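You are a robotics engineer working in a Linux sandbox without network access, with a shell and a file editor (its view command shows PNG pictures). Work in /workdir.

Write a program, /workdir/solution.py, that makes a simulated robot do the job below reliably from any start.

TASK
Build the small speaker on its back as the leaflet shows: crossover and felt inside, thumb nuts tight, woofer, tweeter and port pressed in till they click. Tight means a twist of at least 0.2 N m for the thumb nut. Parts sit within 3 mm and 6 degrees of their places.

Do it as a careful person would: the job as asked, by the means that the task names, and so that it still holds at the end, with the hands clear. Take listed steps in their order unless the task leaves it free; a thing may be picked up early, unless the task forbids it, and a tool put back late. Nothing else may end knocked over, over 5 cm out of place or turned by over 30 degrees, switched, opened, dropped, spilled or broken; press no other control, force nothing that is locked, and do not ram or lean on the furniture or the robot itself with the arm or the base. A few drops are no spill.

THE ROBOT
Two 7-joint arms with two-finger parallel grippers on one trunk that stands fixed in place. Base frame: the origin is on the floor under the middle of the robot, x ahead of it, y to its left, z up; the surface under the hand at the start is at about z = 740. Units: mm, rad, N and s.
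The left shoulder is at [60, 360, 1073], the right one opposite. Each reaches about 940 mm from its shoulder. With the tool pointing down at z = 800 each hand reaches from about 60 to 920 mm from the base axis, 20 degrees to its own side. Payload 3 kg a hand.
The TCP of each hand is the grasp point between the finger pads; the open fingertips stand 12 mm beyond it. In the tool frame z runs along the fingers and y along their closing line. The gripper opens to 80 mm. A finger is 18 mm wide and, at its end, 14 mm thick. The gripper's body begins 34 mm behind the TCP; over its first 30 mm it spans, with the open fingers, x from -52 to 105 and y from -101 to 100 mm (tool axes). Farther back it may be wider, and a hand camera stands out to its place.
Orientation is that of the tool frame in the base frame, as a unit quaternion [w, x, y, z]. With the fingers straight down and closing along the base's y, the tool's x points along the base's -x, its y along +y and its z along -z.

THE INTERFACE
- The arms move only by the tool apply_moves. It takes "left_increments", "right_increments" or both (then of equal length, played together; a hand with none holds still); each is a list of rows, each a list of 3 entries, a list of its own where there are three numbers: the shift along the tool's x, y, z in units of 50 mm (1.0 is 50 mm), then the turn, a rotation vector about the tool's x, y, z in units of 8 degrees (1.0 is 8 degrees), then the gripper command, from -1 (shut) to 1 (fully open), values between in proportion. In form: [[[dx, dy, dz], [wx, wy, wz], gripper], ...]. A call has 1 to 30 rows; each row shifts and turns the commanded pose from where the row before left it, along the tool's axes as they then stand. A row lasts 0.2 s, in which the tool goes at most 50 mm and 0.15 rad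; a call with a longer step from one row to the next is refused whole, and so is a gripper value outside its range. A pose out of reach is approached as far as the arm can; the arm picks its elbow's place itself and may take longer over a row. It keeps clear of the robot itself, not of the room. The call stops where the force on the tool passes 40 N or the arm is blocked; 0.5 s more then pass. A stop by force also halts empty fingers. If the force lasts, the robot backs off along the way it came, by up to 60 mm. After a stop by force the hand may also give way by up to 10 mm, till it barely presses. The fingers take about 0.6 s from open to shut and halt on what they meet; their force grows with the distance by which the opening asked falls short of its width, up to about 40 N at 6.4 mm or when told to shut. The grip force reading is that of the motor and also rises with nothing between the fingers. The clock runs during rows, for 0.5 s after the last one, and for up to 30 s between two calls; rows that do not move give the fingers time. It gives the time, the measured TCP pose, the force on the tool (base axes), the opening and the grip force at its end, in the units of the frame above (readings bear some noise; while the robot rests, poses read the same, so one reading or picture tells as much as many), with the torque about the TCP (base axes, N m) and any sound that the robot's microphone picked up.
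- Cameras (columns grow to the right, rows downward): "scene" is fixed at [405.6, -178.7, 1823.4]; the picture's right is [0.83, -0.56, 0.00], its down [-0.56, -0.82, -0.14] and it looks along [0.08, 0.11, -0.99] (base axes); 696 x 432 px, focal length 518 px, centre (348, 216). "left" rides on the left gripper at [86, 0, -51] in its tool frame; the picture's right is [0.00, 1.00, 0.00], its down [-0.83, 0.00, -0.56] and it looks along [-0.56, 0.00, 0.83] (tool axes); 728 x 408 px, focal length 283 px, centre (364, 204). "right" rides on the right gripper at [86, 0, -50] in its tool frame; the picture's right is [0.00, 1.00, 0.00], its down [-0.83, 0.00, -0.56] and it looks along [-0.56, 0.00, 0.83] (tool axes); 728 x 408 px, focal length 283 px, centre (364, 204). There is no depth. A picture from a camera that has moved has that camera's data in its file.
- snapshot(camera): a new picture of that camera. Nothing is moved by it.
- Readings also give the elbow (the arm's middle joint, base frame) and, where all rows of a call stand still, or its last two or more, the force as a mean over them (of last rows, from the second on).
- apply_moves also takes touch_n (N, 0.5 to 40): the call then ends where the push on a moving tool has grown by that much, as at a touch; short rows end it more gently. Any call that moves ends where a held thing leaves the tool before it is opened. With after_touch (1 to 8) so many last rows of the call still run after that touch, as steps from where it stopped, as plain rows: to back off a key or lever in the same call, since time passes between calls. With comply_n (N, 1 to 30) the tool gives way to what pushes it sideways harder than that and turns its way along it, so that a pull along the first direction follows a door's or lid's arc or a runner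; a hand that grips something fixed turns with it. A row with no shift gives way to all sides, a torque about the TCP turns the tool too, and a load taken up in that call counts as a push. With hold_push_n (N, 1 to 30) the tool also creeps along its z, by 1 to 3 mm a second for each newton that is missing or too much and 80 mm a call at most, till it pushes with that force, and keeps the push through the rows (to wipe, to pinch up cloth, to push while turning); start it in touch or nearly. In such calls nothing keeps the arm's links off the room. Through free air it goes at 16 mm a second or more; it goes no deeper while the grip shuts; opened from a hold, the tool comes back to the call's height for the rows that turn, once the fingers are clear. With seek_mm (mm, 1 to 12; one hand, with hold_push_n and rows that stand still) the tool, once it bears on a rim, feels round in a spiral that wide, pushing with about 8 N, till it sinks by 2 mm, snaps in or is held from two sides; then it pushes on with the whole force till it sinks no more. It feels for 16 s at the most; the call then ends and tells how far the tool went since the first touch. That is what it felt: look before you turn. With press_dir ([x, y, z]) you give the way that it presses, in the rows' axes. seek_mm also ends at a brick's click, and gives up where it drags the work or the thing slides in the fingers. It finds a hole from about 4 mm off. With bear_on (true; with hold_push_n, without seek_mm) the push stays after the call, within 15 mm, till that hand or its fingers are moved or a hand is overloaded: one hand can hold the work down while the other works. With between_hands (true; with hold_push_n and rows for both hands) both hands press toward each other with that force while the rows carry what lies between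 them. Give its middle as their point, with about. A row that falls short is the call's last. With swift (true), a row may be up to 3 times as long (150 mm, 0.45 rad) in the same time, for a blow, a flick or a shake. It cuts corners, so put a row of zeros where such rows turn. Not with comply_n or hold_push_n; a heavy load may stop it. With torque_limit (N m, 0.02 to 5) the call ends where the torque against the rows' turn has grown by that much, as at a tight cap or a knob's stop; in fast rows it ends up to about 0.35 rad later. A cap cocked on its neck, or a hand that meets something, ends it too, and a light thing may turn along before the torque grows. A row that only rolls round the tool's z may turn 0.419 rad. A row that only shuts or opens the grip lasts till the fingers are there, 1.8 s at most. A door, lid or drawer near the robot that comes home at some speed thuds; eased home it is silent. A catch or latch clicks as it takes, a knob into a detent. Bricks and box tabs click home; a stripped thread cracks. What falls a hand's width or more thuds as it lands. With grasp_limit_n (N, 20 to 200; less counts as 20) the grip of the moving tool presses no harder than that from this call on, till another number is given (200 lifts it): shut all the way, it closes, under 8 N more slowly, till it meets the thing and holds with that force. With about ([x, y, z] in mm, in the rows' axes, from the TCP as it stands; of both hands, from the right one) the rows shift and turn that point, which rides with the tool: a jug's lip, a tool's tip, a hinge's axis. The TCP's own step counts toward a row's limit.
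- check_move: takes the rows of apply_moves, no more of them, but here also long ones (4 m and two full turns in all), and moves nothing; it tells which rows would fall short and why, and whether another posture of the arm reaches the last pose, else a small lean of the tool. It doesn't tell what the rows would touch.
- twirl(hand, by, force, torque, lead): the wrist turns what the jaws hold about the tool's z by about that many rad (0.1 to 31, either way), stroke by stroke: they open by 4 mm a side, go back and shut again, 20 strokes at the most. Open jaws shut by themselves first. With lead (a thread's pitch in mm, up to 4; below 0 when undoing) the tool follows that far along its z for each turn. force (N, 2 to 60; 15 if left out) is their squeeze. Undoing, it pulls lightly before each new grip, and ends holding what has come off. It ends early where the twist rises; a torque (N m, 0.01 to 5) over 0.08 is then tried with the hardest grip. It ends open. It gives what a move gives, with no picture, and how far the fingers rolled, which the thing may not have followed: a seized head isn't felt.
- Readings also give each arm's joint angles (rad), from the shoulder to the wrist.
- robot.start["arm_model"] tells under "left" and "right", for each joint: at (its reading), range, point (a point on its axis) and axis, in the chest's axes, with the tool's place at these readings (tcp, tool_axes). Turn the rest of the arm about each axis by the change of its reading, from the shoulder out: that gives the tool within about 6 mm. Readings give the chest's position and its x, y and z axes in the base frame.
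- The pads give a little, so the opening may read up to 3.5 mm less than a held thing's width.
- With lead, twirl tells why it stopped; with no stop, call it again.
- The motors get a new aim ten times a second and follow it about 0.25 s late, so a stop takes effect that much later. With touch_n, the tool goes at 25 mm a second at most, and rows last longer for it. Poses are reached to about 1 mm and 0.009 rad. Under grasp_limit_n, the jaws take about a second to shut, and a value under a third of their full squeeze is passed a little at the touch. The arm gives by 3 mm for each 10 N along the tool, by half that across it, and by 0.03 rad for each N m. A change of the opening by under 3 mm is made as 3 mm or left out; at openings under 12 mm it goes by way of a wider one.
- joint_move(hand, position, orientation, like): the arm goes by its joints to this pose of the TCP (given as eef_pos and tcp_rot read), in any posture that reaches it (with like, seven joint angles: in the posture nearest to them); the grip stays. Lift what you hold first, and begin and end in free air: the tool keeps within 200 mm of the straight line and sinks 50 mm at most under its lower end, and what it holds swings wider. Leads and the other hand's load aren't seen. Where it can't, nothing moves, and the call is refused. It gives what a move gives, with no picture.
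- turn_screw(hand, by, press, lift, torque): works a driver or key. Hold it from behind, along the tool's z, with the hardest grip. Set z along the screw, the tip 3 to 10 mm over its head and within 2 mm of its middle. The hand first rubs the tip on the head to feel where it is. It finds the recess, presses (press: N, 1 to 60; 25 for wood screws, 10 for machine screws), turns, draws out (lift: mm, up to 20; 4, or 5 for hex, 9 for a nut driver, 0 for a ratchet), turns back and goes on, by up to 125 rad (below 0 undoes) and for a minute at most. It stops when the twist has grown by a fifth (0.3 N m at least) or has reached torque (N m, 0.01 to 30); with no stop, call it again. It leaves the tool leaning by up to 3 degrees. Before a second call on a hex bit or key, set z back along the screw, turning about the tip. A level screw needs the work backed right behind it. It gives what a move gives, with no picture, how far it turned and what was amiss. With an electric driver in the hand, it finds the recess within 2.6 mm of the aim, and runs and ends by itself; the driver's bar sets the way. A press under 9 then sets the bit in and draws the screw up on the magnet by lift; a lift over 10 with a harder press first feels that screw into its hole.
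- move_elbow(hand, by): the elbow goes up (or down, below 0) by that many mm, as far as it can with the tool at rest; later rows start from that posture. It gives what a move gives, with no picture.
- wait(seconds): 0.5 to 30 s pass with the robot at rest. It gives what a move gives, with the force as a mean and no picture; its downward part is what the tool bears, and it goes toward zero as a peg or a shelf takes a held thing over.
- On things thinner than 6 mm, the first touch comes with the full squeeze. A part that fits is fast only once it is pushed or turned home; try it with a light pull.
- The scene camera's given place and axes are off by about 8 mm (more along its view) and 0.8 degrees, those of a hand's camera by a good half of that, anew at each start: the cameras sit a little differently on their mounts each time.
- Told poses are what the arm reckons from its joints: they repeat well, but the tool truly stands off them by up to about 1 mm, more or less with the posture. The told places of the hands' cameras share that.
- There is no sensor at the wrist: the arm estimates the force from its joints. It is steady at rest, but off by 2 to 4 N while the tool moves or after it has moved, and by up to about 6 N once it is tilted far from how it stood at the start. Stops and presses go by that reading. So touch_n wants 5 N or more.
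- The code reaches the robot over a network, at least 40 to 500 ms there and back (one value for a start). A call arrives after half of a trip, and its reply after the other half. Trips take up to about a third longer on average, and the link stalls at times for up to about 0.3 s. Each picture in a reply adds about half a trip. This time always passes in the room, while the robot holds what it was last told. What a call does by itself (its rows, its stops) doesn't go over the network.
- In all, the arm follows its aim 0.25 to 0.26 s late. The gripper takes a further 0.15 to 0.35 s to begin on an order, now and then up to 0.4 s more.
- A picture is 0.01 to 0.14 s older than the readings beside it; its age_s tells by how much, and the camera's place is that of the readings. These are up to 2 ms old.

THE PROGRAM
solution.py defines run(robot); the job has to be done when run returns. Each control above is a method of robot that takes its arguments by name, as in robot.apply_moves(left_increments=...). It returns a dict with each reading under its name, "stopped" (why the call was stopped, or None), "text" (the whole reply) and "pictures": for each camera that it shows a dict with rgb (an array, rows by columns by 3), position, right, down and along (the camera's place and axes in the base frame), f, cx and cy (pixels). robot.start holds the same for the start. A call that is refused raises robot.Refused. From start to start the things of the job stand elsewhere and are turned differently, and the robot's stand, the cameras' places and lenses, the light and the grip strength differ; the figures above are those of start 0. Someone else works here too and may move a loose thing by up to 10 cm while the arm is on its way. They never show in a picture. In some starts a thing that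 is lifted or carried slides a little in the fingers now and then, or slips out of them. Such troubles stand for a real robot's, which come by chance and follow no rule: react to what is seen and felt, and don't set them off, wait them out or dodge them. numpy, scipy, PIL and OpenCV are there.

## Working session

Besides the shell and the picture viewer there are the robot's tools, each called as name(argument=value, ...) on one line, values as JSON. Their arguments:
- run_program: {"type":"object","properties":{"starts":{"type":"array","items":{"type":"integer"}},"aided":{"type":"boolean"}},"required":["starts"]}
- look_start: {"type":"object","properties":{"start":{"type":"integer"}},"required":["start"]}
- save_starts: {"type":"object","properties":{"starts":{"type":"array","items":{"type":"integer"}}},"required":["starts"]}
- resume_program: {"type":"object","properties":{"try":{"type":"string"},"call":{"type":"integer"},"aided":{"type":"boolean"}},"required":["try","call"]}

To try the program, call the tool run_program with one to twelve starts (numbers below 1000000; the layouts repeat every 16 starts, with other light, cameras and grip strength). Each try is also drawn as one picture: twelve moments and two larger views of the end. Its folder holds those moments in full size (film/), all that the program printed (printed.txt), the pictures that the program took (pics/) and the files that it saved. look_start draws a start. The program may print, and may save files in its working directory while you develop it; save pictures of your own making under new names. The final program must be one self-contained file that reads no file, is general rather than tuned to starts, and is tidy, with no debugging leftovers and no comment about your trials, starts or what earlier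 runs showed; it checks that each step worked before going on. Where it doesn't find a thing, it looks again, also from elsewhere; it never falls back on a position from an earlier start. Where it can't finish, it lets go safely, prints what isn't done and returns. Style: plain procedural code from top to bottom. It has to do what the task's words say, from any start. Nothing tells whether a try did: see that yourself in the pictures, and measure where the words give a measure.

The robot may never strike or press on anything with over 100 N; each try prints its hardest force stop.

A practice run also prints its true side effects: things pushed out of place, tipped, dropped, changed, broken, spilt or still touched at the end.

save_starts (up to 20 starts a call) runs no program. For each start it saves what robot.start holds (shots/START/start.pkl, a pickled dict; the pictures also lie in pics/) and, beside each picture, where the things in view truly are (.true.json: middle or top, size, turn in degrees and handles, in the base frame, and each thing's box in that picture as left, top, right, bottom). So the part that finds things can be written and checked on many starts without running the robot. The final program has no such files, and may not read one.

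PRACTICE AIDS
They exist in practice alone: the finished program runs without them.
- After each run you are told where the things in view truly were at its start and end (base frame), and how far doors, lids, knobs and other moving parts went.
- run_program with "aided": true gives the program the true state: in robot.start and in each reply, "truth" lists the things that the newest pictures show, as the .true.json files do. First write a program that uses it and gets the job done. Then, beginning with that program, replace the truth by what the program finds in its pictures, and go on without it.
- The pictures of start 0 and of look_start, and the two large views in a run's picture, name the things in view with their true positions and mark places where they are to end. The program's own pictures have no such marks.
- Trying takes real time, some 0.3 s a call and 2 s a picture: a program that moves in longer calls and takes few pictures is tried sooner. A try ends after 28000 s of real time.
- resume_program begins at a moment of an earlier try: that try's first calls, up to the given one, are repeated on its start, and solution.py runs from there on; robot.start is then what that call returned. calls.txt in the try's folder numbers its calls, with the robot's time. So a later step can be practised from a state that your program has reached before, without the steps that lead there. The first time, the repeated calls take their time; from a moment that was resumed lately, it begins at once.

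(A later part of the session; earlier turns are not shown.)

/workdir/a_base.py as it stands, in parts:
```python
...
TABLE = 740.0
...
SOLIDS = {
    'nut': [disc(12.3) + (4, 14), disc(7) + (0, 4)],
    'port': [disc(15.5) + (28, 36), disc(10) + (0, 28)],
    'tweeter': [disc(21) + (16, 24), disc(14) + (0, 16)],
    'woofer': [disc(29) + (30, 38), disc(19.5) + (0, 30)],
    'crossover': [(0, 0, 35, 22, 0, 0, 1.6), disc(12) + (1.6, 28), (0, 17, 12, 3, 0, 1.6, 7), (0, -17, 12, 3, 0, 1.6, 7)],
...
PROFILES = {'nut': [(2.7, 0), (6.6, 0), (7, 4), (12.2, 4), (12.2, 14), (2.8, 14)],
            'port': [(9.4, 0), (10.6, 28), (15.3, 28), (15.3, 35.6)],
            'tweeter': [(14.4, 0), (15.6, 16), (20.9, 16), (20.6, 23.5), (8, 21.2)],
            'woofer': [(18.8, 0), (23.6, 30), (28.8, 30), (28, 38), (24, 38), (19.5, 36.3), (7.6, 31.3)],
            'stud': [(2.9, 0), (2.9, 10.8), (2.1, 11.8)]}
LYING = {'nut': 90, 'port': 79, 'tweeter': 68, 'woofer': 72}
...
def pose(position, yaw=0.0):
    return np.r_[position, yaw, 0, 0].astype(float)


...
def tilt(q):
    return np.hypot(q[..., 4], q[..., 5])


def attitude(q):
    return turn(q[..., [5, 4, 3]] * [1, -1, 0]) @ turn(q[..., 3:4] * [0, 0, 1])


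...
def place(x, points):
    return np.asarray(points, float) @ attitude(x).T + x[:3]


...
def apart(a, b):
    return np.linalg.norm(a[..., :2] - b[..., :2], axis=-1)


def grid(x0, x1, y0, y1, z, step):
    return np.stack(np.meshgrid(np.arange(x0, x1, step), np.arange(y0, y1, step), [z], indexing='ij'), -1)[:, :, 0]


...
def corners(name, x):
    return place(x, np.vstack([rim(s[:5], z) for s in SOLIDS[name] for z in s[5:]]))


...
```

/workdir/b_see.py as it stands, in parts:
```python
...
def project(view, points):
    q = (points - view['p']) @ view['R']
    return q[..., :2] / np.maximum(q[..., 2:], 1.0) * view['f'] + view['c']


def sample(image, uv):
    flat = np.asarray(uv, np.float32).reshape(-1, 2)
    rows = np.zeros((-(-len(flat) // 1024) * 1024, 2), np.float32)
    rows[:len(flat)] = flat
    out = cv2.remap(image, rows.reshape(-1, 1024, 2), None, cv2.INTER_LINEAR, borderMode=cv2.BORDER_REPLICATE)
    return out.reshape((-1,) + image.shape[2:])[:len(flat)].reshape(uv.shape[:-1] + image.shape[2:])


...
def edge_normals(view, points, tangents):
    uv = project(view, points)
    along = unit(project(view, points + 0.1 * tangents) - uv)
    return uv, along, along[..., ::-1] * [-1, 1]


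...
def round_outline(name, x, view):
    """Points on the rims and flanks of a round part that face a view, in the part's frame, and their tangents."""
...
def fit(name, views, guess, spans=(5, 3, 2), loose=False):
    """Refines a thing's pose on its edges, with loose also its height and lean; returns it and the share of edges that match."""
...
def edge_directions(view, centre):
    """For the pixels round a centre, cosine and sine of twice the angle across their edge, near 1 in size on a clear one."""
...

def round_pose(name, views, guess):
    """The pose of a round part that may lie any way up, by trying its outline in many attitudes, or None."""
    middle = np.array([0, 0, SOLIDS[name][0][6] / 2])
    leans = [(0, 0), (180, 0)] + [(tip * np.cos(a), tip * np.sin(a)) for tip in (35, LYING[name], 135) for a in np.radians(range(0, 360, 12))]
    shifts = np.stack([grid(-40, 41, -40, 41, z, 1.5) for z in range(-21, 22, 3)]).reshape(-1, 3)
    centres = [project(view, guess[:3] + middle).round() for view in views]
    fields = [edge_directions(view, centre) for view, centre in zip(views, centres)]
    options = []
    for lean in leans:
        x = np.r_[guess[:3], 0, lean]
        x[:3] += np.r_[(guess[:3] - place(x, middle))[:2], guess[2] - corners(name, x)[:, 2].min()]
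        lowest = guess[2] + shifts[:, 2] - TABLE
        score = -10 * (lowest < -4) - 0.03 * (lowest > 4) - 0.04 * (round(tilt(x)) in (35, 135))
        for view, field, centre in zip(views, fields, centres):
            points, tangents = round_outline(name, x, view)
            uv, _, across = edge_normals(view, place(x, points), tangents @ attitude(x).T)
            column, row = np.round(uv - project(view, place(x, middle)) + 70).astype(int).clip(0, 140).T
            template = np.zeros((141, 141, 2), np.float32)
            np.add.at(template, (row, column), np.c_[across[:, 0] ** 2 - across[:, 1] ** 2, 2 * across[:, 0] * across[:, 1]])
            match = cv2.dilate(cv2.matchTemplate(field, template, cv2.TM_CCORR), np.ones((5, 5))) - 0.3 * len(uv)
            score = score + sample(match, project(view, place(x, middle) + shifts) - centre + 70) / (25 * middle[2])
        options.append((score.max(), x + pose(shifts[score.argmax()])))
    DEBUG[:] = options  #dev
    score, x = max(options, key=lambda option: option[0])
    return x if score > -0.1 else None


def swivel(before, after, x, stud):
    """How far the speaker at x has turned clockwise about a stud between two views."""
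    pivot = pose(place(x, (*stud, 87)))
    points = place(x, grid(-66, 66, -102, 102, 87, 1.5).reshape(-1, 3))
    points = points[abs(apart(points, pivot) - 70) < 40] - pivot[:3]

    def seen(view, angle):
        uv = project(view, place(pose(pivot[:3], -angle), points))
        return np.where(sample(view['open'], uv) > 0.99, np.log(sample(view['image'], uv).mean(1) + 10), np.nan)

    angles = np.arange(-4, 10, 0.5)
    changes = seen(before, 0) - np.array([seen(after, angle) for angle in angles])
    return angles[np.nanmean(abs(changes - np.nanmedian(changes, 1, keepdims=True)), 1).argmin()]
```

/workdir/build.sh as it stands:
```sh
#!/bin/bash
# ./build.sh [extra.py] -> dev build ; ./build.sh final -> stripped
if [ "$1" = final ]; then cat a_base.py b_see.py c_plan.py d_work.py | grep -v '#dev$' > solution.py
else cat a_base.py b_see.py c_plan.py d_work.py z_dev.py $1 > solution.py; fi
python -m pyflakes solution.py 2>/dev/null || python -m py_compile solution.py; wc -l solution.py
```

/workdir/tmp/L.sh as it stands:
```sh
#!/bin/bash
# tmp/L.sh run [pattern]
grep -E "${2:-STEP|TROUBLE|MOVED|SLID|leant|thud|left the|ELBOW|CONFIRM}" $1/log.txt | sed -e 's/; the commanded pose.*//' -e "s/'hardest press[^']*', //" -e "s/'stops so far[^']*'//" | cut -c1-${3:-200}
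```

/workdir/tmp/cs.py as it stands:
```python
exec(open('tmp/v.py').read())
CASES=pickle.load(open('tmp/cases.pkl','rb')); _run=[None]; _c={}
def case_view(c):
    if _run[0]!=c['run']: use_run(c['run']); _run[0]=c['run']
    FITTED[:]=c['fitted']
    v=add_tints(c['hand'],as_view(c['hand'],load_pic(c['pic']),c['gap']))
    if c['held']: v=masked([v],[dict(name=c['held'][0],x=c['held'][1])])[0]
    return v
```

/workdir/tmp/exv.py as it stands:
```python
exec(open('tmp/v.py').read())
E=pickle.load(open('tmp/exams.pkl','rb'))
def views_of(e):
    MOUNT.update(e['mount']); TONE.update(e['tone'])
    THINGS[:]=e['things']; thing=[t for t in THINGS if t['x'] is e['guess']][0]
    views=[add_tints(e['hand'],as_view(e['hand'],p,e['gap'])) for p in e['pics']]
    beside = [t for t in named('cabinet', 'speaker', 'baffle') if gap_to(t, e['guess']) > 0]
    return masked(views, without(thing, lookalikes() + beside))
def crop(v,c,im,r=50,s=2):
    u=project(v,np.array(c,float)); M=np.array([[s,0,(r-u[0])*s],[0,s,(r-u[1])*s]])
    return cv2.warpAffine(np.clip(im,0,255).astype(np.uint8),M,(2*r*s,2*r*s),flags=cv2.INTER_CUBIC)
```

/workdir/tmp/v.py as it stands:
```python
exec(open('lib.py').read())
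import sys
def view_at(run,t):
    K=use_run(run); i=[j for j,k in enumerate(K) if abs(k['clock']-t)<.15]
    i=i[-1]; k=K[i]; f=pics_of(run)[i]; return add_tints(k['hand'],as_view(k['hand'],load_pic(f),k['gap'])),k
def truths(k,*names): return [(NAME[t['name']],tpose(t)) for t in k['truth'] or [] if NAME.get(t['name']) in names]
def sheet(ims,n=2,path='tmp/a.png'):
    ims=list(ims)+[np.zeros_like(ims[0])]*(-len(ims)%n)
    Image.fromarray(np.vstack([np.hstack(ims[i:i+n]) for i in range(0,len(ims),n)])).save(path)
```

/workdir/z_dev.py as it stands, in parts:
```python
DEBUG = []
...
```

```bash
cd /workdir && python - <<'EOF'
s=open('b_see.py').read()
a=s.index("def round_pose"); b=s.index("def swivel")
s=s[:a]+'''def round_pose(name, views, guess):
    """The pose of a round part that may lie any way up, by trying its outline in many attitudes, or None."""
    middle = np.array([0, 0, SOLIDS[name][0][6] / 2])
    shifts = np.stack([grid(-40, 41, -40, 41, z, 1.5) for z in range(-21, 22, 3)]).reshape(-1, 3)
    centres = [project(view, guess[:3] + middle).round() for view in views]
    fields = [edge_directions(view, centre) for view, centre in zip(views, centres)]
    results = []
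    for tip, handicap in (0, 0), (35, 0.04), (LYING[name], 0), (135, 0.04), (180, 0):
        options = []
        for a in np.radians(range(0, 360, 12) if tip % 180 else [0]):
            x = np.r_[guess[:3], 0, tip * np.cos(a), tip * np.sin(a)]
            x[:3] += np.r_[(guess[:3] - place(x, middle))[:2], guess[2] - corners(name, x)[:, 2].min()]
            lowest = guess[2] + shifts[:, 2] - TABLE
            score = -10 * (lowest < -4) - 0.03 * (lowest > 4) - handicap
            for view, field, centre in zip(views, fields, centres):
                points, tangents = round_outline(name, x, view)
                uv, _, across = edge_normals(view, place(x, points), tangents @ attitude(x).T)
                column, row = np.round(uv - project(view, place(x, middle)) + 70).astype(int).clip(0, 140).T
                template = np.zeros((141, 141, 2), np.float32)
                np.add.at(template, (row, column), np.c_[across[:, 0] ** 2 - across[:, 1] ** 2, 2 * across[:, 0] * across[:, 1]])
                match = cv2.dilate(cv2.matchTemplate(field, template, cv2.TM_CCORR), np.ones((5, 5))) - 0.3 * len(uv)
                score = score + sample(match, project(view, place(x, middle) + shifts) - centre + 70) / (25 * middle[2])
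            options.append((score.max(), x + pose(shifts[score.argmax()])))
        score, x = max(options, key=lambda option: option[0])
        x, match = fit(name, views, x, (4, 3, 2), loose=True)
        results.append((score + match, x))
    DEBUG[:] = results  #dev
    score, x = max(results, key=lambda result: result[0])
    return x if score > 0.45 else None


'''+s[b:]
open('b_see.py','w').write(s)
EOF
cat > tmp/t6.py <<'EOF'
exec(open('tmp/exv.py').read())
import time
part=int(sys.argv[1]); out={}
for i,e in enumerate(E):
    if i%2!=part or i%3: continue
    V=views_of(e); t0=time.time(); n=e['name']
    x=round_pose(n,V,e['guess']); h=max(s[6] for s in SOLIDS[n])/2
    print(i,n,e['true']['tilt'],'got %.1f'%tilt(x),place(x,(0,0,h))-e['true']['centre'],x[4:],' | '.join('%d:%.2f'%(tilt(y),s) for s,y in DEBUG),'%.0fs'%(time.time()-t0),flush=True)
EOF
(python tmp/t6.py 0 > tmp/o0.txt & python tmp/t6.py 1 > tmp/o1.txt; wait); cat tmp/o0.txt tmp/o1.txt | sort -k2,2 -k3,3n
cat > tmp/t10.py <<'EOF'
exec(open('tmp/cs.py').read())
R={}
for c in CASES:
    n=c['name']
    if n not in sys.argv[1:] or c['tilt']>3 or apart(c['guess'],c['true'])>10: continue
    v=case_view(c)
    x,m=fit(n,[v],c['guess'],(5,3,2) if c['kind']=='hand' else (8,5,3,2))
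    sunk=max(fit(n,[v],c['guess']-pose([0,0,d]))[1] for d in (4,7,11)) if c['kind']=='hand' else 0
    d=(x-c['true'])[:3]@v['tool']
    R.setdefault((n,c['kind']),[]).append([d[0],d[1],m,sunk,(c['guess']-c['true'])[2]])
for k,r in R.items():
    r=np.array(r); g=r[abs(r[:,-1])<1.6]; print(k,len(g))
    for o in (0,): print('   mean',g[:,o:o+2].mean(0),'sd',g[:,o:o+2].std(0),'max %.1f'%np.hypot(g[:,o],g[:,o+1]).max(),'match',np.percentile(g[:,o+2],[0,10,50]),'margin',np.percentile(g[:,o+2]-g[:,o+3],[0,10,50]))
    for b in r[abs(r[:,-1])>=1.6]: print('      off',b)
EOF
(python tmp/t10.py tweeter port woofer > tmp/o0.txt & python tmp/t10.py nut > tmp/o1.txt; wait); cat tmp/o0.txt tmp/o1.txt; grep -h stud runs/032*/log.txt | awk '{print $NF}' | sort -n | tr '\n' ' '
```

```text
3 nut 0 got 1.7 [-0.31  0.18  0.56] [-0.72  1.57] 1:1.25 | 32:0.69 | 89:0.33 | 131:0.34 | 180:0.55 9s
51 nut 0 got 0.6 [-0.1  -0.2  -1.43] [0.1  0.63] 0:1.44 | 2:0.94 | 83:0.41 | 132:0.50 | 180:0.72 14s
54 nut 0 got 0.5 [ 0.98 -0.39 -1.82] [-0.22  0.43] 0:1.47 | 0:1.11 | 85:0.46 | 133:0.61 | 179:0.73 14s
63 nut 0 got 1.5 [-1.42  0.31 -0.38] [-0.06  1.5 ] 1:1.40 | 1:1.08 | 84:0.43 | 131:0.56 | 181:0.71 13s
66 nut 0 got 0.5 [-0.36 -0.59 -0.76] [-0.35 -0.32] 0:1.49 | 0:1.19 | 90:0.43 | 132:0.70 | 180:0.79 12s
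18 nut 180 got 181.3 [-0.03 -0.58  2.42] [177.43  37.  ] 1:1.16 | 37:0.82 | 90:0.55 | 138:0.60 | 181:1.34 12s
30 nut 180 got 180.6 [-0.15  0.12  0.76] [177.36  34.02] 0:1.15 | 0:1.05 | 94:0.50 | 133:0.60 | 180:1.33 14s
12 port 0 got 0.6 [-0.11 -0.25 -0.4 ] [0.07 0.63] 0:1.00 | 31:0.71 | 77:0.29 | 140:0.53 | 184:0.38 11s
39 port 0 got 0.3 [ 0.61 -0.28  0.82] [0.15 0.29] 0:0.90 | 33:0.70 | 78:0.29 | 140:0.46 | 178:0.29 13s
45 port 0 got 0.6 [-0.06 -0.11  0.66] [0.51 0.24] 0:0.97 | 33:0.76 | 80:0.35 | 142:0.48 | 186:0.38 14s
48 port 0 got 0.1 [ 0.3  -0.07  0.74] [0.03 0.1 ] 0:1.04 | 36:0.80 | 89:0.25 | 143:0.53 | 180:0.37 14s
69 port 0 got 0.6 [-0.44  0.37  0.89] [0.05 0.62] 0:1.01 | 31:0.72 | 79:0.29 | 143:0.43 | 180:0.44 13s
9 port 0 got 0.6 [-0.27 -0.26  0.42] [0.35 0.52] 0:1.02 | 36:0.76 | 80:0.29 | 145:0.54 | 182:0.44 11s
27 port 79 got 78.2 [-0.   -0.55  1.23] [-33.95 -70.4 ] 10:0.38 | 35:0.38 | 78:0.99 | 133:0.22 | 174:0.30 14s
36 port 79 got 78.0 [ 0.08 -0.25  0.7 ] [-34.05 -70.15] 7:0.39 | 32:0.43 | 77:1.03 | 139:0.25 | 187:0.30 14s
42 port 79 got 79.3 [ 0.31 -0.31  1.38] [49.55 61.94] 6:0.28 | 31:0.27 | 79:0.96 | 136:0.30 | 174:0.24 14s
72 tweeter 0 got 1.4 [0.29 0.48 0.05] [ 0.27 -1.33] 1:0.76 | 29:0.61 | 64:0.50 | 136:0.63 | 198:0.64 11s
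75 tweeter 0 got 1.3 [0.24 0.05 0.33] [-0.67 -1.09] 1:0.93 | 20:0.60 | 66:0.47 | 143:0.57 | 172:0.50 11s
57 tweeter 68 got 68.0 [ 0.94  0.02 -1.45] [ -2.29 -67.96] 19:0.38 | 30:0.19 | 67:0.89 | 142:0.23 | 189:0.46 14s
15 tweeter 180 got 179.9 [-0.57 -0.78  0.22] [179.81   5.9 ] 9:0.50 | 33:0.43 | 55:0.30 | 135:0.33 | 179:1.09 11s
21 woofer 0 got 0.6 [ 0.37 -0.8   1.64] [ 0.62 -0.06] 0:1.44 | 11:0.76 | 73:0.35 | 139:0.48 | 179:0.39 14s
60 woofer 0 got 0.5 [ 1.56 -0.11  0.98] [ 0.44 -0.18] 0:1.51 | 8:0.67 | 76:0.31 | 139:0.48 | 184:0.36 14s
0 woofer 72 got 71.5 [-0.25  0.22  0.44] [62.13 35.33] 3:0.31 | 21:0.29 | 71:1.16 | 136:0.50 | 185:0.36 9s
24 woofer 72 got 72.0 [ 0.21 -0.32  1.93] [52.26 49.49] 3:0.41 | 45:0.36 | 71:1.10 | 133:0.46 | 185:0.35 15s
33 woofer 72 got 71.6 [-0.52 -0.26  1.16] [ 5.02 71.44] 5:0.30 | 38:0.27 | 71:1.17 | 138:0.40 | 181:0.41 15s
6 woofer 180 got 180.2 [-0.89 -0.56  0.34] [180.21   2.86] 1:0.12 | 29:0.10 | 74:0.13 | 137:0.22 | 180:0.99 11s
('port', 'find') 21
   mean [0.22 0.33] sd [0.6  0.49] max 2.0 match [0.55 0.6  0.72] margin [0.55 0.6  0.72]
('port', 'hand') 32
   mean [0.33 0.55] sd [0.64 0.46] max 1.7 match [0.33 0.44 0.58] margin [-0.05  0.01  0.17]
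('woofer', 'find') 19
   mean [0.16 0.28] sd [0.74 0.57] max 2.1 match [0.77 0.83 0.87] margin [0.77 0.83 0.87]
('woofer', 'hand') 34
   mean [0.47 0.39] sd [0.64 0.49] max 1.8 match [0.66 0.71 0.82] margin [0.39 0.45 0.58]
('tweeter', 'find') 32
   mean [0.17 0.11] sd [0.65 0.59] max 1.9 match [0.5  0.57 0.65] margin [0.5  0.57 0.65]
('tweeter', 'hand') 39
   mean [0.59 0.27] sd [0.89 0.51] max 2.5 match [0.39 0.45 0.52] margin [0.09 0.2  0.27]
('nut', 'find') 146
   mean [0.11 0.28] sd [0.66 0.53] max 2.4 match [0.5  0.91 0.95] margin [0.5  0.91 0.95]
('nut', 'hand') 128
   mean [0.17 0.27] sd [0.75 0.51] max 2.1 match [0.46 0.76 0.89] margin [0.22 0.48 0.58]
      off [2.56 0.47 0.59 0.57 3.3 ]
      off [2.7  0.79 0.12 0.71 3.4 ]
0.41 0.46 0.54 0.55 0.57 0.59 0.59 0.59 0.61 0.64 0.64 0.64 0.64 0.64 0.64 0.65 0.66 0.66 0.66 0.68 0.68 0.68 0.70 0.70 0.73 0.73 0.74 0.74 0.75 0.75 0.77 0.77 0.80 0.82 0.82 0.89 
```

```bash
cd /workdir && cat > tmp/t11.py <<'EOF'
exec(open('tmp/cs.py').read())
ims=[]; rows=[]
for c in CASES:
    if c['name']!='port' or c['kind']!='hand' or c['tilt']>3: continue
    v=case_view(c); x,m=fit('port',[v],c['guess']); s=[fit('port',[v],c['guess']-pose([0,0,d])) for d in (4,7,11)]; y,sm=max(s,key=lambda r:r[1])
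    rows.append((m-sm,c,v,x,y,m))
rows.sort(key=lambda r:r[0])
for mg,c,v,x,y,m in rows[:4]+rows[-2:]:
    s=3;r=60;u0=project(v,x[:3]+[0,0,18]); M=np.array([[s,0,(r-u0[0])*s],[0,s,(r-u0[1])*s]]); im=cv2.warpAffine(v['image']*(0.6+0.4*v['open'][...,None]),M,(360,360),flags=cv2.INTER_CUBIC)
    im=(np.clip(im/im.max(),0,1)**0.7*255).astype(np.uint8)
    for q,col in ((x,(0,255,255)),(y,(0,0,255))):
        for u in project(v,place(q,round_outline('port',q,v)[0])): cv2.circle(im,tuple(np.round((u-u0+r)*s).astype(int)),1,col,-1)
    cv2.putText(im,'%.2f %.2f'%(m,mg),(3,14),0,0.5,(255,255,0),1); ims.append(im)
sheet(ims,3)
EOF
python tmp/t11.py
```

```text
(no output)
```

View /workdir/tmp/a.png

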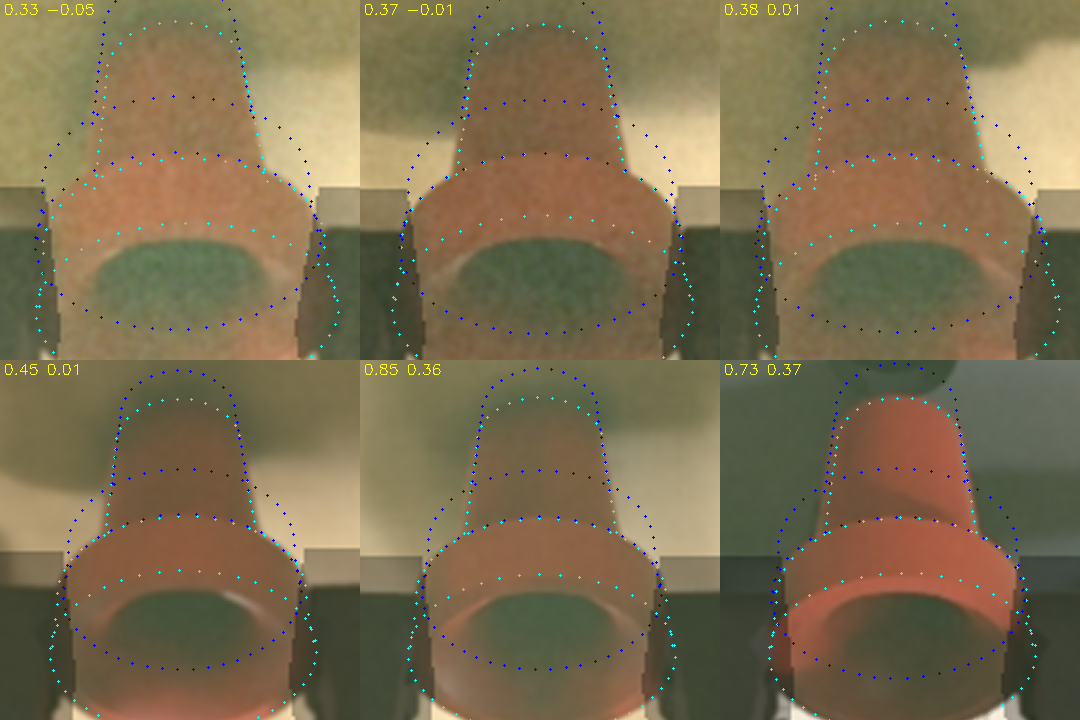

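```bash
cd /workdir && sed -i "s/(15.3, 28), (15.3, 35.6)\]/(15.3, 28), (15.3, 35.6), (12.5, 36)]/" a_base.py && python tmp/t10.py port && ./build.sh e5.py
```

```text
('port', 'find') 21
   mean [-0.04  0.38] sd [0.71 0.53] max 1.8 match [0.5  0.53 0.67] margin [0.5  0.53 0.67]
('port', 'hand') 32
   mean [0.4  0.55] sd [0.64 0.4 ] max 1.7 match [0.4  0.49 0.57] margin [0.11 0.18 0.3 ]
1564 solution.py
```

run_program(starts=[43,45,68,72], aided=true)

```text
start 43: the program ran to its end; ended at 779 s after 277 calls; force stops 0; side effects: none; picture: runs/033_start43/film.png
truly, at the start (base frame, mm): speaker cabinet middle [678.0, -108.0, 789.0], turned -81.0 degrees; crossover board middle [403.0, -85.0, 754.0], turned 166.0 degrees; felt block middle [770.0, 89.0, 753.0], turned -96.0 degrees; baffle board middle [705.0, -292.0, 766.0], turned -87.0 degrees; woofer middle [672.0, 62.0, 759.0], turned 23.0 degrees; tweeter middle [584.0, 88.0, 752.0], turned -22.0 degrees; port tube middle [485.0, -97.0, 758.0], turned -165.0 degrees; thumb nut middle [693.0, 138.0, 747.0], turned -69.0 degrees; thumb nut middle [523.0, 72.0, 747.0], turned -106.0 degrees; thumb nut middle [481.0, -41.0, 747.0], turned -146.0 degrees; thumb nut middle [554.0, -289.0, 747.0], turned -41.0 degrees; metal valve middle [703.0, 245.0, 779.0], turned -90.0 degrees; transformer module middle [765.0, 245.0, 780.0], turned -90.0 degrees; short glass valve middle [641.0, 305.0, 788.0], turned -90.0 degrees; tall glass valve middle [765.0, 305.0, 802.0], turned -90.0 degrees; transformer module middle [703.0, 305.0, 775.0], turned -90.0 degrees
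truly, at the end (base frame, mm): speaker cabinet middle [678.0, -107.0, 789.0], turned -81.0 degrees; crossover board middle [403.0, -85.0, 754.0], turned 166.0 degrees; felt block middle [770.0, 89.0, 753.0], turned -96.0 degrees; baffle board middle [705.0, -292.0, 766.0], turned -87.0 degrees; woofer middle [656.0, 110.0, 759.0], turned 28.0 degrees; tweeter middle [461.0, 164.0, 752.0], turned 5.0 degrees; port tube middle [403.0, 19.0, 758.0], turned 132.0 degrees; thumb nut middle [693.0, 138.0, 747.0], turned -69.0 degrees; thumb nut middle [507.0, 79.0, 747.0], turned 166.0 degrees; thumb nut middle [478.0, -220.0, 747.0], turned -91.0 degrees; thumb nut middle [554.0, -289.0, 747.0], turned -41.0 degrees; baffle rest middle [683.0, -293.0, 751.0], turned -87.0 degrees; control knob middle [572.0, 375.0, 754.0], turned -90.0 degrees; control knob middle [572.0, 328.0, 754.0], turned -90.0 degrees; short glass valve middle [641.0, 305.0, 788.0], turned -90.0 degrees; control knob middle [572.0, 281.0, 754.0], turned -90.0 degrees
The speaker is built.

start 45: the program ran to its end; ended at 370 s after 166 calls; force stops 0; side effects: spk nut4 is still touched; picture: runs/033_start45/film.png
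truly, at the start (base frame, mm): speaker cabinet middle [656.0, -84.0, 789.0], turned -97.0 degrees; crossover board middle [634.0, 120.0, 754.0], turned 161.0 degrees; felt block middle [763.0, 45.0, 753.0], turned -101.0 degrees; baffle board middle [631.0, -267.0, 766.0], turned -103.0 degrees; woofer middle [411.0, 86.0, 759.0], turned -173.0 degrees; tweeter middle [871.0, 176.0, 752.0], turned 90.0 degrees; port tube middle [524.0, 56.0, 758.0], turned -106.0 degrees; thumb nut middle [416.0, -83.0, 747.0], turned -171.0 degrees; thumb nut middle [472.0, -75.0, 747.0], turned 45.0 degrees; thumb nut middle [807.0, -70.0, 747.0], turned 86.0 degrees; thumb nut middle [430.0, -163.0, 747.0], turned 3.0 degrees; short glass valve middle [641.0, 305.0, 788.0], turned -90.0 degrees; lamp lens middle [572.0, 234.0, 754.0], turned -90.0 degrees; control knob middle [572.0, 281.0, 754.0], turned -90.0 degrees; control knob middle [572.0, 328.0, 754.0], turned -90.0 degrees; metal valve middle [703.0, 245.0, 779.0], turned -90.0 degrees
truly, at the end (base frame, mm): speaker cabinet middle [631.0, -114.0, 789.0], turned -97.0 degrees; crossover board middle [634.0, 120.0, 754.0], turned 161.0 degrees; felt block middle [763.0, 45.0, 753.0], turned -101.0 degrees; baffle board middle [631.0, -267.0, 766.0], turned -103.0 degrees; woofer middle [378.0, 50.0, 759.0], turned 86.0 degrees; tweeter middle [507.0, -104.0, 752.0], turned 28.0 degrees; port tube middle [449.0, 57.0, 753.0], turned -88.0 degrees; thumb nut middle [609.0, -399.0, 747.0], turned 144.0 degrees; thumb nut middle [519.0, -385.0, 747.0], turned 18.0 degrees; thumb nut middle [807.0, -70.0, 747.0], turned 86.0 degrees; thumb nut middle [429.0, -83.0, 926.0], turned -2.0 degrees; baffle rest middle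 [610.0, -263.0, 751.0], turned -103.0 degrees; control knob middle [572.0, 375.0, 754.0], turned -90.0 degrees; control knob middle [572.0, 328.0, 754.0], turned -90.0 degrees; short glass valve middle [641.0, 305.0, 788.0], turned -90.0 degrees; control knob middle [572.0, 281.0, 754.0], turned -90.0 degrees
topple: the nut is not where it was
topple: a move of the right hand ended early: stopped in row 2 (right hand): the arm was blocked (forearm on something outside); the commanded pose is now the measured one
topple: a move of the right hand ended early: stopped in row 2 (right hand): the arm was blocked (forearm on something outside); the commanded pose is now the measured one
topple: a move of the right hand ended early: stopped in row 2 (right hand): the arm was blocked (forearm on something outside); the commanded pose is now the measured one
topple: a move of the right hand ended early: stopped in row 2 (right hand): the arm was blocked (forearm on something outside); the commanded pose is now the measured one
Clearing the hands: a move of the right hand ended early: stopped in row 2 (right hand): the arm was blocked (forearm on something outside); the commanded pose is now the measured one
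Not done: topple, right

start 68: the program ran to its end; ended at 863 s after 327 calls; force stops 0; side effects: none; picture: runs/033_start68/film.png
truly, at the start (base frame, mm): speaker cabinet middle [643.0, -86.0, 789.0], turned -85.0 degrees; crossover board middle [795.0, -139.0, 754.0], turned -100.0 degrees; felt block middle [718.0, 125.0, 753.0], turned -162.0 degrees; baffle board middle [591.0, -308.0, 766.0], turned -85.0 degrees; woofer middle [435.0, 44.0, 759.0], turned -49.0 degrees; tweeter middle [625.0, 104.0, 752.0], turned -32.0 degrees; port tube middle [698.0, 49.0, 758.0], turned 72.0 degrees; thumb nut middle [542.0, -202.0, 747.0], turned -136.0 degrees; thumb nut middle [787.0, 12.0, 747.0], turned 137.0 degrees; thumb nut middle [409.0, -174.0, 747.0], turned -169.0 degrees; thumb nut middle [459.0, -37.0, 747.0], turned 14.0 degrees; short glass valve middle [641.0, 305.0, 788.0], turned -90.0 degrees; metal valve middle [703.0, 245.0, 779.0], turned -90.0 degrees; tall glass valve middle [765.0, 305.0, 802.0], turned -90.0 degrees; baffle rest middle [569.0, -310.0, 751.0], turned -85.0 degrees; transformer module middle [703.0, 305.0, 775.0], turned -90.0 degrees
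truly, at the end (base frame, mm): speaker cabinet middle [643.0, -86.0, 789.0], turned -85.0 degrees; crossover board middle [795.0, -139.0, 754.0], turned -100.0 degrees; felt block middle [718.0, 125.0, 753.0], turned -162.0 degrees; baffle board middle [591.0, -308.0, 766.0], turned -85.0 degrees; woofer middle [398.0, 20.0, 759.0], turned -63.0 degrees; tweeter middle [459.0, 157.0, 752.0], turned -73.0 degrees; port tube middle [519.0, 80.0, 758.0], turned -147.0 degrees; thumb nut middle [505.0, 274.0, 747.0], turned 101.0 degrees; thumb nut middle [787.0, 12.0, 747.0], turned 137.0 degrees; thumb nut middle [409.0, -174.0, 747.0], turned -169.0 degrees; thumb nut middle [591.0, 120.0, 747.0], turned 160.0 degrees; baffle rest middle [569.0, -310.0, 751.0], turned -85.0 degrees; control knob middle [572.0, 375.0, 754.0], turned -90.0 degrees; control knob middle [572.0, 328.0, 754.0], turned -90.0 degrees; short glass valve middle [641.0, 305.0, 788.0], turned -90.0 degrees; control knob middle [572.0, 281.0, 754.0], turned -90.0 degrees
right: a move of the left hand ended early: stopped in row 4 (left hand): the held thing left the tool; the commanded pose is now the measured one
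The speaker is built.

start 72: the program ran to its end; ended at 1037 s after 370 calls; force stops 0; side effects: none; picture: runs/033_start72/film.png
truly, at the start (base frame, mm): speaker cabinet middle [700.0, -159.0, 789.0], turned -93.0 degrees; crossover board middle [655.0, 103.0, 754.0], turned -5.0 degrees; felt block middle [783.0, 0.0, 753.0], turned -155.0 degrees; baffle board middle [750.0, -360.0, 766.0], turned -115.0 degrees; woofer middle [481.0, -56.0, 759.0], turned -161.0 degrees; tweeter middle [561.0, 32.0, 752.0], turned -66.0 degrees; port tube middle [772.0, 95.0, 758.0], turned 122.0 degrees; thumb nut middle [544.0, -174.0, 747.0], turned 71.0 degrees; thumb nut middle [674.0, 7.0, 747.0], turned -90.0 degrees; thumb nut middle [572.0, -402.0, 747.0], turned 43.0 degrees; thumb nut middle [587.0, -258.0, 747.0], turned -76.0 degrees; short glass valve middle [691.0, 255.0, 788.0], turned -90.0 degrees; control knob middle [622.0, 231.0, 754.0], turned -90.0 degrees; lamp lens middle [622.0, 184.0, 754.0], turned -90.0 degrees; control knob middle [622.0, 278.0, 754.0], turned -90.0 degrees; control knob middle [622.0, 325.0, 754.0], turned -90.0 degrees
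truly, at the end (base frame, mm): speaker cabinet middle [700.0, -159.0, 789.0], turned -93.0 degrees; crossover board middle [655.0, 103.0, 754.0], turned -5.0 degrees; felt block middle [783.0, 0.0, 753.0], turned -155.0 degrees; baffle board middle [750.0, -360.0, 766.0], turned -115.0 degrees; woofer middle [430.0, -53.0, 759.0], turned 48.0 degrees; tweeter middle [597.0, 70.0, 752.0], turned -59.0 degrees; port tube middle [490.0, 79.0, 758.0], turned -99.0 degrees; thumb nut middle [474.0, -159.0, 747.0], turned -3.0 degrees; thumb nut middle [401.0, 140.0, 747.0], turned 127.0 degrees; thumb nut middle [572.0, -402.0, 747.0], turned 43.0 degrees; thumb nut middle [587.0, -258.0, 747.0], turned -76.0 degrees; baffle rest middle [731.0, -351.0, 751.0], turned -115.0 degrees; control knob middle [622.0, 325.0, 754.0], turned -90.0 degrees; control knob middle [622.0, 278.0, 754.0], turned -90.0 degrees; control knob middle [622.0, 231.0, 754.0], turned -90.0 degrees; short glass valve middle [691.0, 255.0, 788.0], turned -90.0 degrees
The speaker is built.
```

```bash
cd /workdir && tmp/L.sh runs/033_start45 'TROUBLE|EXAMINE|relocate|picked|put down|leant|ELBOW|hover|EXTRA' 260 | tail -32; tail -22 runs/033_start45/trace.txt | sed -e "s/'hardest press[^']*', //" -e "s/'stops so far[^']*'//" | cut -c1-330; for s in 43 68 72; do echo == $s; tmp/L.sh runs/033_start$s 'TROUBLE|EXAMINE|leant|ELBOW|STEP' 150; done
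```

```text
 310.1 TROUBLE sabotage a move of the right hand ended early: out of reach
 318.3 hover right [ 610.  -400.   754.7   -5.    -0.    -0. ] 1 err [-0.2  0.3  0.6 -0.  -0.2 -0.1] elbow [183.8, -370.1, 1375.1]
 328.9 put down nut [ 610.  -400.   754.7   -5.    -0.    -0. ] z 754.7 [-1.1, -0.1, 0.9]
 337.7 hover right [ 430.  -162.   754.5   30.     0.     0. ] 1 err [-0.2  0.1  0.3 -0.1  0.1 -0.2] elbow [115.1, -328.8, 1393.0]
 347.9 picked nut right [ 431.  -162.6  754.5   30.    -0.    -0. ] err [-0.6  0.5  0.2 -0.1  0.1 -0.2] width 22.4 [0.2, -0.3, 2.1]
 353.1 hover right [ 430.  -100.   754.8   30.    -0.    -0. ] 1 err [-0.3 -0.3 -0.1 -0.1 -0.1 -0.3] elbow [132.9, -309.0, 1387.0]
 358.9    ELBOW [185.9, -439.0, 1364.1] [429.3 -89.2 920.4  28.2  40.5  20.5]
 358.9    EXTRA right ['the right forearm leant on something, up to 74 N', , 'stopped in row 8 (right hand): the arm was blocked (forearm on something outside)
 358.9 TROUBLE sabotage a move of the right hand ended early: stopped in row 8 (right hand): the arm was blocked (forearm on something outside)
 360.1    ELBOW [185.9, -439.0, 1364.1] [429.1 -89.2 920.3  28.2  40.4  20.6]
 361.2    ELBOW [181.0, -448.1, 1363.0] [428.6 -87.5 929.9  28.5  40.5  20.5]
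 361.2    EXTRA right ['the right forearm leant on something, up to 52 N', , 'stopped in row 2 (right hand): the arm was blocked (forearm on something outside)
 361.2 TROUBLE topple a move of the right hand ended early: stopped in row 2 (right hand): the arm was blocked (forearm on something outside)
 362.4    ELBOW [181.0, -448.1, 1363.0] [428.7 -87.8 929.8  28.5  40.5  20.5]
 362.4    EXTRA right ['the right forearm leant on something, up to 7 N', ]
 363.3    ELBOW [180.0, -448.2, 1363.0] [427.6 -86.6 931.   28.7  40.4  20.4]
 363.3    EXTRA right ['the right forearm leant on something, up to 31 N', , 'stopped in row 2 (right hand): the arm was blocked (forearm on something outside)
 363.3 TROUBLE topple a move of the right hand ended early: stopped in row 2 (right hand): the arm was blocked (forearm on something outside)
 364.5    ELBOW [180.0, -448.2, 1363.0] [427.6 -86.6 931.   28.7  40.4  20.4]
 364.5    EXTRA right ['the right forearm leant on something, up to 18 N', ]
 365.3    ELBOW [180.0, -448.0, 1364.0] [426.7 -85.9 931.1  28.7  40.5  20.5]
 365.3    EXTRA right ['the right forearm leant on something, up to 30 N', , 'stopped in row 2 (right hand): the arm was blocked (forearm on something outside)
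 365.3 TROUBLE topple a move of the right hand ended early: stopped in row 2 (right hand): the arm was blocked (forearm on something outside)
 366.6    ELBOW [180.0, -448.0, 1364.0] [426.7 -85.9 931.1  28.9  40.4  20.6]
 366.6    EXTRA right ['the right forearm leant on something, up to 20 N', ]
 367.4    ELBOW [180.0, -448.0, 1364.0] [425.8 -85.6 931.7  29.   40.4  20.4]
 367.4    EXTRA right ['the right forearm leant on something, up to 32 N', , 'stopped in row 2 (right hand): the arm was blocked (forearm on something outside)
 367.4 TROUBLE topple a move of the right hand ended early: stopped in row 2 (right hand): the arm was blocked (forearm on something outside)
 368.7    ELBOW [180.0, -448.0, 1364.0] [425.8 -85.7 931.6  29.   40.4  20.4]
 368.7    EXTRA right ['the right forearm leant on something, up to 15 N', ]
 369.5    ELBOW [178.9, -448.1, 1363.9] [425.  -84.9 932.1  29.1  40.4  20.5]
 369.5    EXTRA right ['the right forearm leant on something, up to 27 N', , 'stopped in row 2 (right hand): the arm was blocked (forearm on something outside)
 328.9 right 2 {'touch_n': 6} [ 610.1 -399.9  756.7   -5.    -0.2   -0.1] F [-1.1, -0.1, 0.9] T [0.0, -0.07, 0.06] w 23.4 40.3 elb [304.2, -380.1, 1289.0] [-0.087, 0.592, 0.014, 2.168, -0.024, 0.386, 0.035] None []
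 330.2 right 1 {} [ 610.1 -399.9  756.7   -5.    -0.2   -0.1] F [-1.2, -0.2, 1.1] T [0.03, -0.08, 0.04] w 45.4 0.1 elb [304.2, -380.1, 1289.0] [-0.087, 0.592, 0.014, 2.168, -0.024, 0.386, 0.035] None []
 332.4 right 8 {} [ 610.3 -399.8  901.7   -5.2   -0.    -0.1] F [0.5, 0.7, -0.5] T [0.03, -0.09, -0.01] w 45.4 0.1 elb [219.1, -373.0, 1358.0] [-0.093, 0.257, 0.021, 2.213, -0.01, 0.672, 0.024] None []
 336.5 right 9 {} [ 429.3 -161.5  902.2   30.     0.1   -0.3] F [1.2, -1.9, 0.2] T [0.17, 0.13, -0.05] w 45.4 0.1 elb [110.1, -324.9, 1393.8] [0.19, -0.072, 0.309, 2.66, 0.031, 0.552, -0.051] None []
 337.7 right 0 joint [ 429.8 -161.9  900.3   29.9    0.1   -0.2] F [-0.1, -1.2, 0.9] T [0.09, 0.0, -0.04] w 45.4 0.1 elb [115.1, -328.8, 1393.0] [0.426, -0.061, 0.068, 2.66, 0.002, 0.545, -0.03] None []
 343.2 right 24 {'touch_n': 9} [ 430.4 -162.2  784.2   29.9    0.1   -0.2] F [0.4, 0.7, -0.1] T [-0.08, -0.07, -0.06] w 45.4 0.1 elb [213.1, -279.0, 1350.0] [0.483, 0.302, 0.003, 2.634, -0.023, 0.209, -0.012] None []
 344.3 right 1 {} [ 430.4 -162.2  784.4   29.9    0.1   -0.2] F [0.3, 1.0, -0.3] T [-0.11, -0.06, -0.07] w 45.4 0.0 elb [211.9, -280.2, 1350.1] [0.483, 0.3, 0.003, 2.634, -0.023, 0.209, -0.012] None []
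 346.1 right 6 {'touch_n': 9} [ 430.3 -162.1  754.8   29.9   -0.1   -0.3] F [0.1, -0.3, 2.1] T [0.07, 0.05, -0.12] w 45.4 0.1 elb [235.9, -266.9, 1331.9] [0.487, 0.401, 0.0, 2.606, -0.028, 0.136, -0.009] None []
 347.9 right 1 {} [ 430.4 -162.1  754.7   29.9    0.1   -0.2] F [0.2, -0.3, 2.1] T [0.08, 0.06, -0.12] w 22.4 40.8 elb [235.9, -266.9, 1331.9] [0.487, 0.401, 0.0, 2.606, -0.028, 0.136, -0.009] None []
 350.8 right 8 {} [ 430.2 -162.5  899.9   29.9   -0.1   -0.3] F [-1.0, -0.5, -0.7] T [0.07, -0.13, -0.04] w 22.4 41.4 elb [114.7, -329.8, 1393.1] [0.468, -0.061, 0.023, 2.66, -0.003, 0.546, -0.028] None []
 353.1 right 3 {} [ 429.7 -100.3  899.9   29.9   -0.1   -0.3] F [-0.4, -1.2, 0.3] T [0.23, -0.1, 0.01] w 22.4 41.8 elb [132.9, -309.0, 1387.0] [0.524, 0.021, 0.091, 2.555, -0.01, 0.569, 0.099] None []
 358.9 right 8 {} [429.3 -89.2 920.4  28.2  40.5  20.5] F [-0.5, -2.0, 0.7] T [0.06, 0.14, 0.16] w 22.4 41.0 elb [185.9, -439.0, 1364.1] [-1.148, 0.421, 1.641, 2.649, -2.344, 0.442, 2.082] stopped in row 8 (right hand): the arm was blocked (forearm on something outside); the commanded pose is now the measured one ['the right for
 360.1 right 3 {} [429.1 -89.2 920.3  28.2  40.4  20.6] F [-0.2, -2.1, 0.6] T [0.08, 0.14, 0.17] w 22.4 41.4 elb [185.9, -439.0, 1364.1] [-1.15, 0.421, 1.642, 2.649, -2.346, 0.442, 2.082] None []
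 361.2 right 3 {} [428.6 -87.5 929.9  28.5  40.5  20.5] F [-0.5, -0.2, 0.6] T [-0.04, 0.08, -0.12] w 22.4 41.4 elb [181.0, -448.1, 1363.0] [-1.206, 0.44, 1.7, 2.658, -2.295, 0.443, 2.021] stopped in row 2 (right hand): the arm was blocked (forearm on something outside); the commanded pose is now the measured one ['the right fore
 362.4 right 3 {} [428.7 -87.8 929.8  28.5  40.5  20.5] F [-0.5, -0.3, 0.5] T [-0.04, 0.09, -0.11] w 22.4 40.9 elb [181.0, -448.1, 1363.0] [-1.206, 0.44, 1.698, 2.658, -2.297, 0.443, 2.021] None ['the right forearm leant on something, up to 7 N', ]
 363.3 right 2 {} [427.6 -86.6 931.   28.7  40.4  20.4] F [0.6, -0.7, 0.3] T [0.04, 0.14, -0.04] w 22.4 40.8 elb [180.0, -448.2, 1363.0] [-1.211, 0.442, 1.709, 2.66, -2.286, 0.445, 2.011] stopped in row 2 (right hand): the arm was blocked (forearm on something outside); the commanded pose is now the measured one ['the right fore
 364.5 right 3 {} [427.6 -86.6 931.   28.7  40.4  20.4] F [0.7, -0.8, 0.0] T [0.06, 0.14, -0.03] w 22.4 40.7 elb [180.0, -448.2, 1363.0] [-1.211, 0.442, 1.707, 2.66, -2.286, 0.445, 2.011] None ['the right forearm leant on something, up to 18 N', ]
 365.3 right 2 {} [426.7 -85.9 931.1  28.7  40.5  20.5] F [1.2, -0.7, -0.2] T [0.06, 0.19, -0.04] w 22.4 41.2 elb [180.0, -448.0, 1364.0] [-1.213, 0.443, 1.712, 2.662, -2.283, 0.447, 2.009] stopped in row 2 (right hand): the arm was blocked (forearm on something outside); the commanded pose is now the measured one ['the right fo
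 366.6 right 3 {} [426.7 -85.9 931.1  28.9  40.4  20.6] F [1.1, -0.7, 0.0] T [0.07, 0.18, -0.06] w 22.4 40.9 elb [180.0, -448.0, 1364.0] [-1.213, 0.443, 1.712, 2.662, -2.283, 0.447, 2.009] None ['the right forearm leant on something, up to 20 N', ]
 367.4 right 2 {} [425.8 -85.6 931.7  29.   40.4  20.4] F [1.5, -0.3, 0.1] T [0.02, 0.22, -0.07] w 22.4 41.1 elb [180.0, -448.0, 1364.0] [-1.216, 0.443, 1.717, 2.663, -2.279, 0.449, 2.004] stopped in row 2 (right hand): the arm was blocked (forearm on something outside); the commanded pose is now the measured one ['the right for
 368.7 right 3 {} [425.8 -85.7 931.6  29.   40.4  20.4] F [1.4, -0.3, 0.0] T [0.02, 0.22, -0.07] w 22.4 40.9 elb [180.0, -448.0, 1364.0] [-1.216, 0.443, 1.717, 2.663, -2.279, 0.449, 2.004] None ['the right forearm leant on something, up to 15 N', ]
 369.5 right 2 {} [425.  -84.9 932.1  29.1  40.4  20.5] F [0.6, -0.7, -0.8] T [0.08, 0.11, -0.06] w 22.4 40.7 elb [178.9, -448.1, 1363.9] [-1.218, 0.443, 1.723, 2.665, -2.274, 0.449, 1.998] stopped in row 2 (right hand): the arm was blocked (forearm on something outside); the commanded pose is now the measured one ['the right fo
== 43
  41.8 STEP topple
  51.7 TROUBLE sabotage the woofer is not where it was
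 231.2 EXAMINE woofer [655.  110.9 740.    0.    0.    0. ] [-1.   0.9  0.  -0. ] tilt 0
 253.5 EXAMINE port [320.5 -13.5 748.8   0.   70.9  32.2] [-0.6  1.3 -0.4 -0. ] tilt 79
 275.6 EXAMINE tweeter [460.1 164.7 740.    0.    0.    0. ] [-0.9  0.7  0.  -0. ] tilt 0
 297.4 EXAMINE nut [583.8 152.6 752.7   0.  178.5  20.7] [-0.3  1.6 -1.3 -0. ] tilt 180
 322.8 EXAMINE nut [ 540.9 -169.9  752.9    0.   179.9   -7.6] [-0.1  1.1 -1.1  0. ] tilt 180
 322.8 STEP right
 384.9 EXAMINE woofer [655.1 110.7 740.    0.    0.    0. ] [-0.9  0.7  0.  -0. ] tilt 0
 410.1 EXAMINE port [320.6 -13.5 748.7   0.   71.2  31.9] [-0.5  1.3 -0.6 -0. ] tilt 79
 489.7 EXAMINE port [402.8  19.8 740.    0.    0.    0. ] [-0.2  0.8  0.  -0. ] tilt 0
 515.1 EXAMINE tweeter [460.1 164.8 740.    0.    0.    0. ] [-0.9  0.8  0.  -0. ] tilt 0
 539.7 EXAMINE nut [583.7 152.5 752.9   0.  178.2  22.3] [-0.4  1.5 -1.1 -0. ] tilt 180
 604.2 EXAMINE nut [507.4  84.5 750.9   0.   88.5  14.5] [-0.5  1.3 -1.   0. ] tilt 90
 665.0 EXAMINE nut [506.5  79.8 740.    0.    0.    0. ] [-0.5  0.8  0.  -0. ] tilt 0
 688.1 EXAMINE nut [ 540.9 -169.8  753.1    0.   178.6   17.8] [-0.2  1.2 -0.9  0. ] tilt 180
 762.2 EXAMINE nut [ 477.3 -218.6  740.     0.     0.     0. ] [-0.7  1.4  0.   0. ] tilt 0
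== 68
  42.5 STEP topple
 242.3 EXAMINE woofer [454.8  63.1 758.6   0.   58.8  40.6] [ 1.  -1.2  0.6  0. ] tilt 72
 263.0 EXAMINE port [494.7  -5.1 750.    0.  -40.5 -66.8] [ 0.8 -1.1  0.7 -0. ] tilt 79
 283.0 EXAMINE tweeter [635.2 109.8 754.7   0.   37.4  58.4] [ 1.1 -1.6  0.9 -0. ] tilt 68
 307.6 EXAMINE nut [504.5 274.6 740.    0.    0.    0. ] [-0.5  0.6  0.   0. ] tilt 0
 335.3 EXAMINE nut [409.7 116.7 754.9   0.  179.9  -5.8] [ 1.7 -1.3  0.9  0. ] tilt 180
 335.3 STEP right
 394.3 EXAMINE woofer [454.6  63.1 758.7   0.   58.7  40.7] [ 0.8 -1.1  0.8  0. ] tilt 72
 455.8 EXAMINE woofer [399.2  19.8 740.    0.    0.    0. ] [ 1.2 -0.2  0.   0. ] tilt 0
 479.7 EXAMINE port [494.6  -5.2 750.4   0.  -40.8 -67.1] [ 0.8 -1.1  1.  -0. ] tilt 79
 541.2 EXAMINE port [520.2  79.5 740.    0.    0.    0. ] [ 1.2 -0.5  0.  -0. ] tilt 0
 564.2 EXAMINE tweeter [635.2 109.8 754.3   0.   36.9  57.7] [ 1.2 -1.6  0.7 -0. ] tilt 68
 624.2 EXAMINE tweeter [460.7 156.5 740.    0.    0.    0. ] [ 1.7 -0.5  0.   0. ] tilt 0
 644.0 EXAMINE nut [409.6 116.8 754.5   0.  177.6  33. ] [ 1.6 -1.2  0.5  0. ] tilt 180
 703.1 EXAMINE nut [587.9 121.1 752.7   0.   57.4 -70. ] [ 1.5 -1.4  0.6 -0. ] tilt 90
 732.1 TROUBLE right a move of the left hand ended early: stopped in row 4 (left hand): the held thing left the tool
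 780.2 EXAMINE nut [504.5 274.6 740.    0.    0.    0. ] [-0.5  0.6  0.   0. ] tilt 0
 808.4 EXAMINE nut [592.5 118.9 740.    0.    0.    0. ] [ 1.5 -1.1  0.  -0. ] tilt 0
 808.4 STEP right
== 72
  43.5 STEP topple
 214.2 TROUBLE sabotage a move of the right hand ended early: out of reach
 332.5 EXAMINE port [454.4 166.9 776.4   0.  181.    2.9] [-0.3 -0.1  0.4  0. ] tilt 180
 357.7 EXAMINE tweeter [597.  70. 740.   0.   0.   0.] [-0. -0.  0.  0.] tilt 0
 378.7 EXAMINE nut [ 474.  -158.5  740.     0.     0.     0. ] [0.  0.5 0.  0. ] tilt 0
 401.2 EXAMINE nut [411.1 134.2 754.5   0.  180.4  -8.7] [0.1 0.2 0.5 0. ] tilt 180
 427.3 EXAMINE woofer [450.2 -96.6 778.5   0.  180.4   1.1] [-0.6 -0.6  0.5  0. ] tilt 180
 427.3 STEP right
 552.1 EXAMINE port [454.3 167.1 775.9   0.  181.5  -3.1] [-0.2  0.1 -0.1  0. ] tilt 180
 616.9 EXAMINE port [495.2  80.7 750.4   0.   68.1  39.3] [-0.1 -0.1  0.9  0. ] tilt 79
 674.4 EXAMINE port [490.   79.3 740.    0.    0.    0. ] [0.  0.3 0.  0. ] tilt 0
 696.5 EXAMINE tweeter [597.1  69.9 740.    0.    0.    0. ] [ 0.1 -0.1  0.   0. ] tilt 0
 719.1 EXAMINE nut [ 474.1 -158.6  740.     0.     0.     0. ] [0.1 0.4 0.  0. ] tilt 0
 740.6 EXAMINE nut [410.8 134.2 754.9   0.  177.3  35.6] [-0.1  0.2  0.9  0. ] tilt 180
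 800.5 EXAMINE nut [403.3 136.6 752.1   0.   87.7  22.8] [ 0.5 -0.2  0.1  0. ] tilt 90
 857.7 EXAMINE nut [401.  140.3 740.    0.    0.    0. ] [0.  0.3 0.  0. ] tilt 0
 878.8 EXAMINE woofer [450.2 -96.6 778.5   0.  180.3   0.4] [-0.7 -0.6  0.5  0. ] tilt 180
 952.5 EXAMINE woofer [457.8 -84.3 758.2   0.   41.9 -57.9] [0.3 0.3 0.3 0. ] tilt 72
1020.1 EXAMINE woofer [430.2 -53.1 740.    0.    0.    0. ] [ 0.2 -0.1  0.   0. ] tilt 0
```

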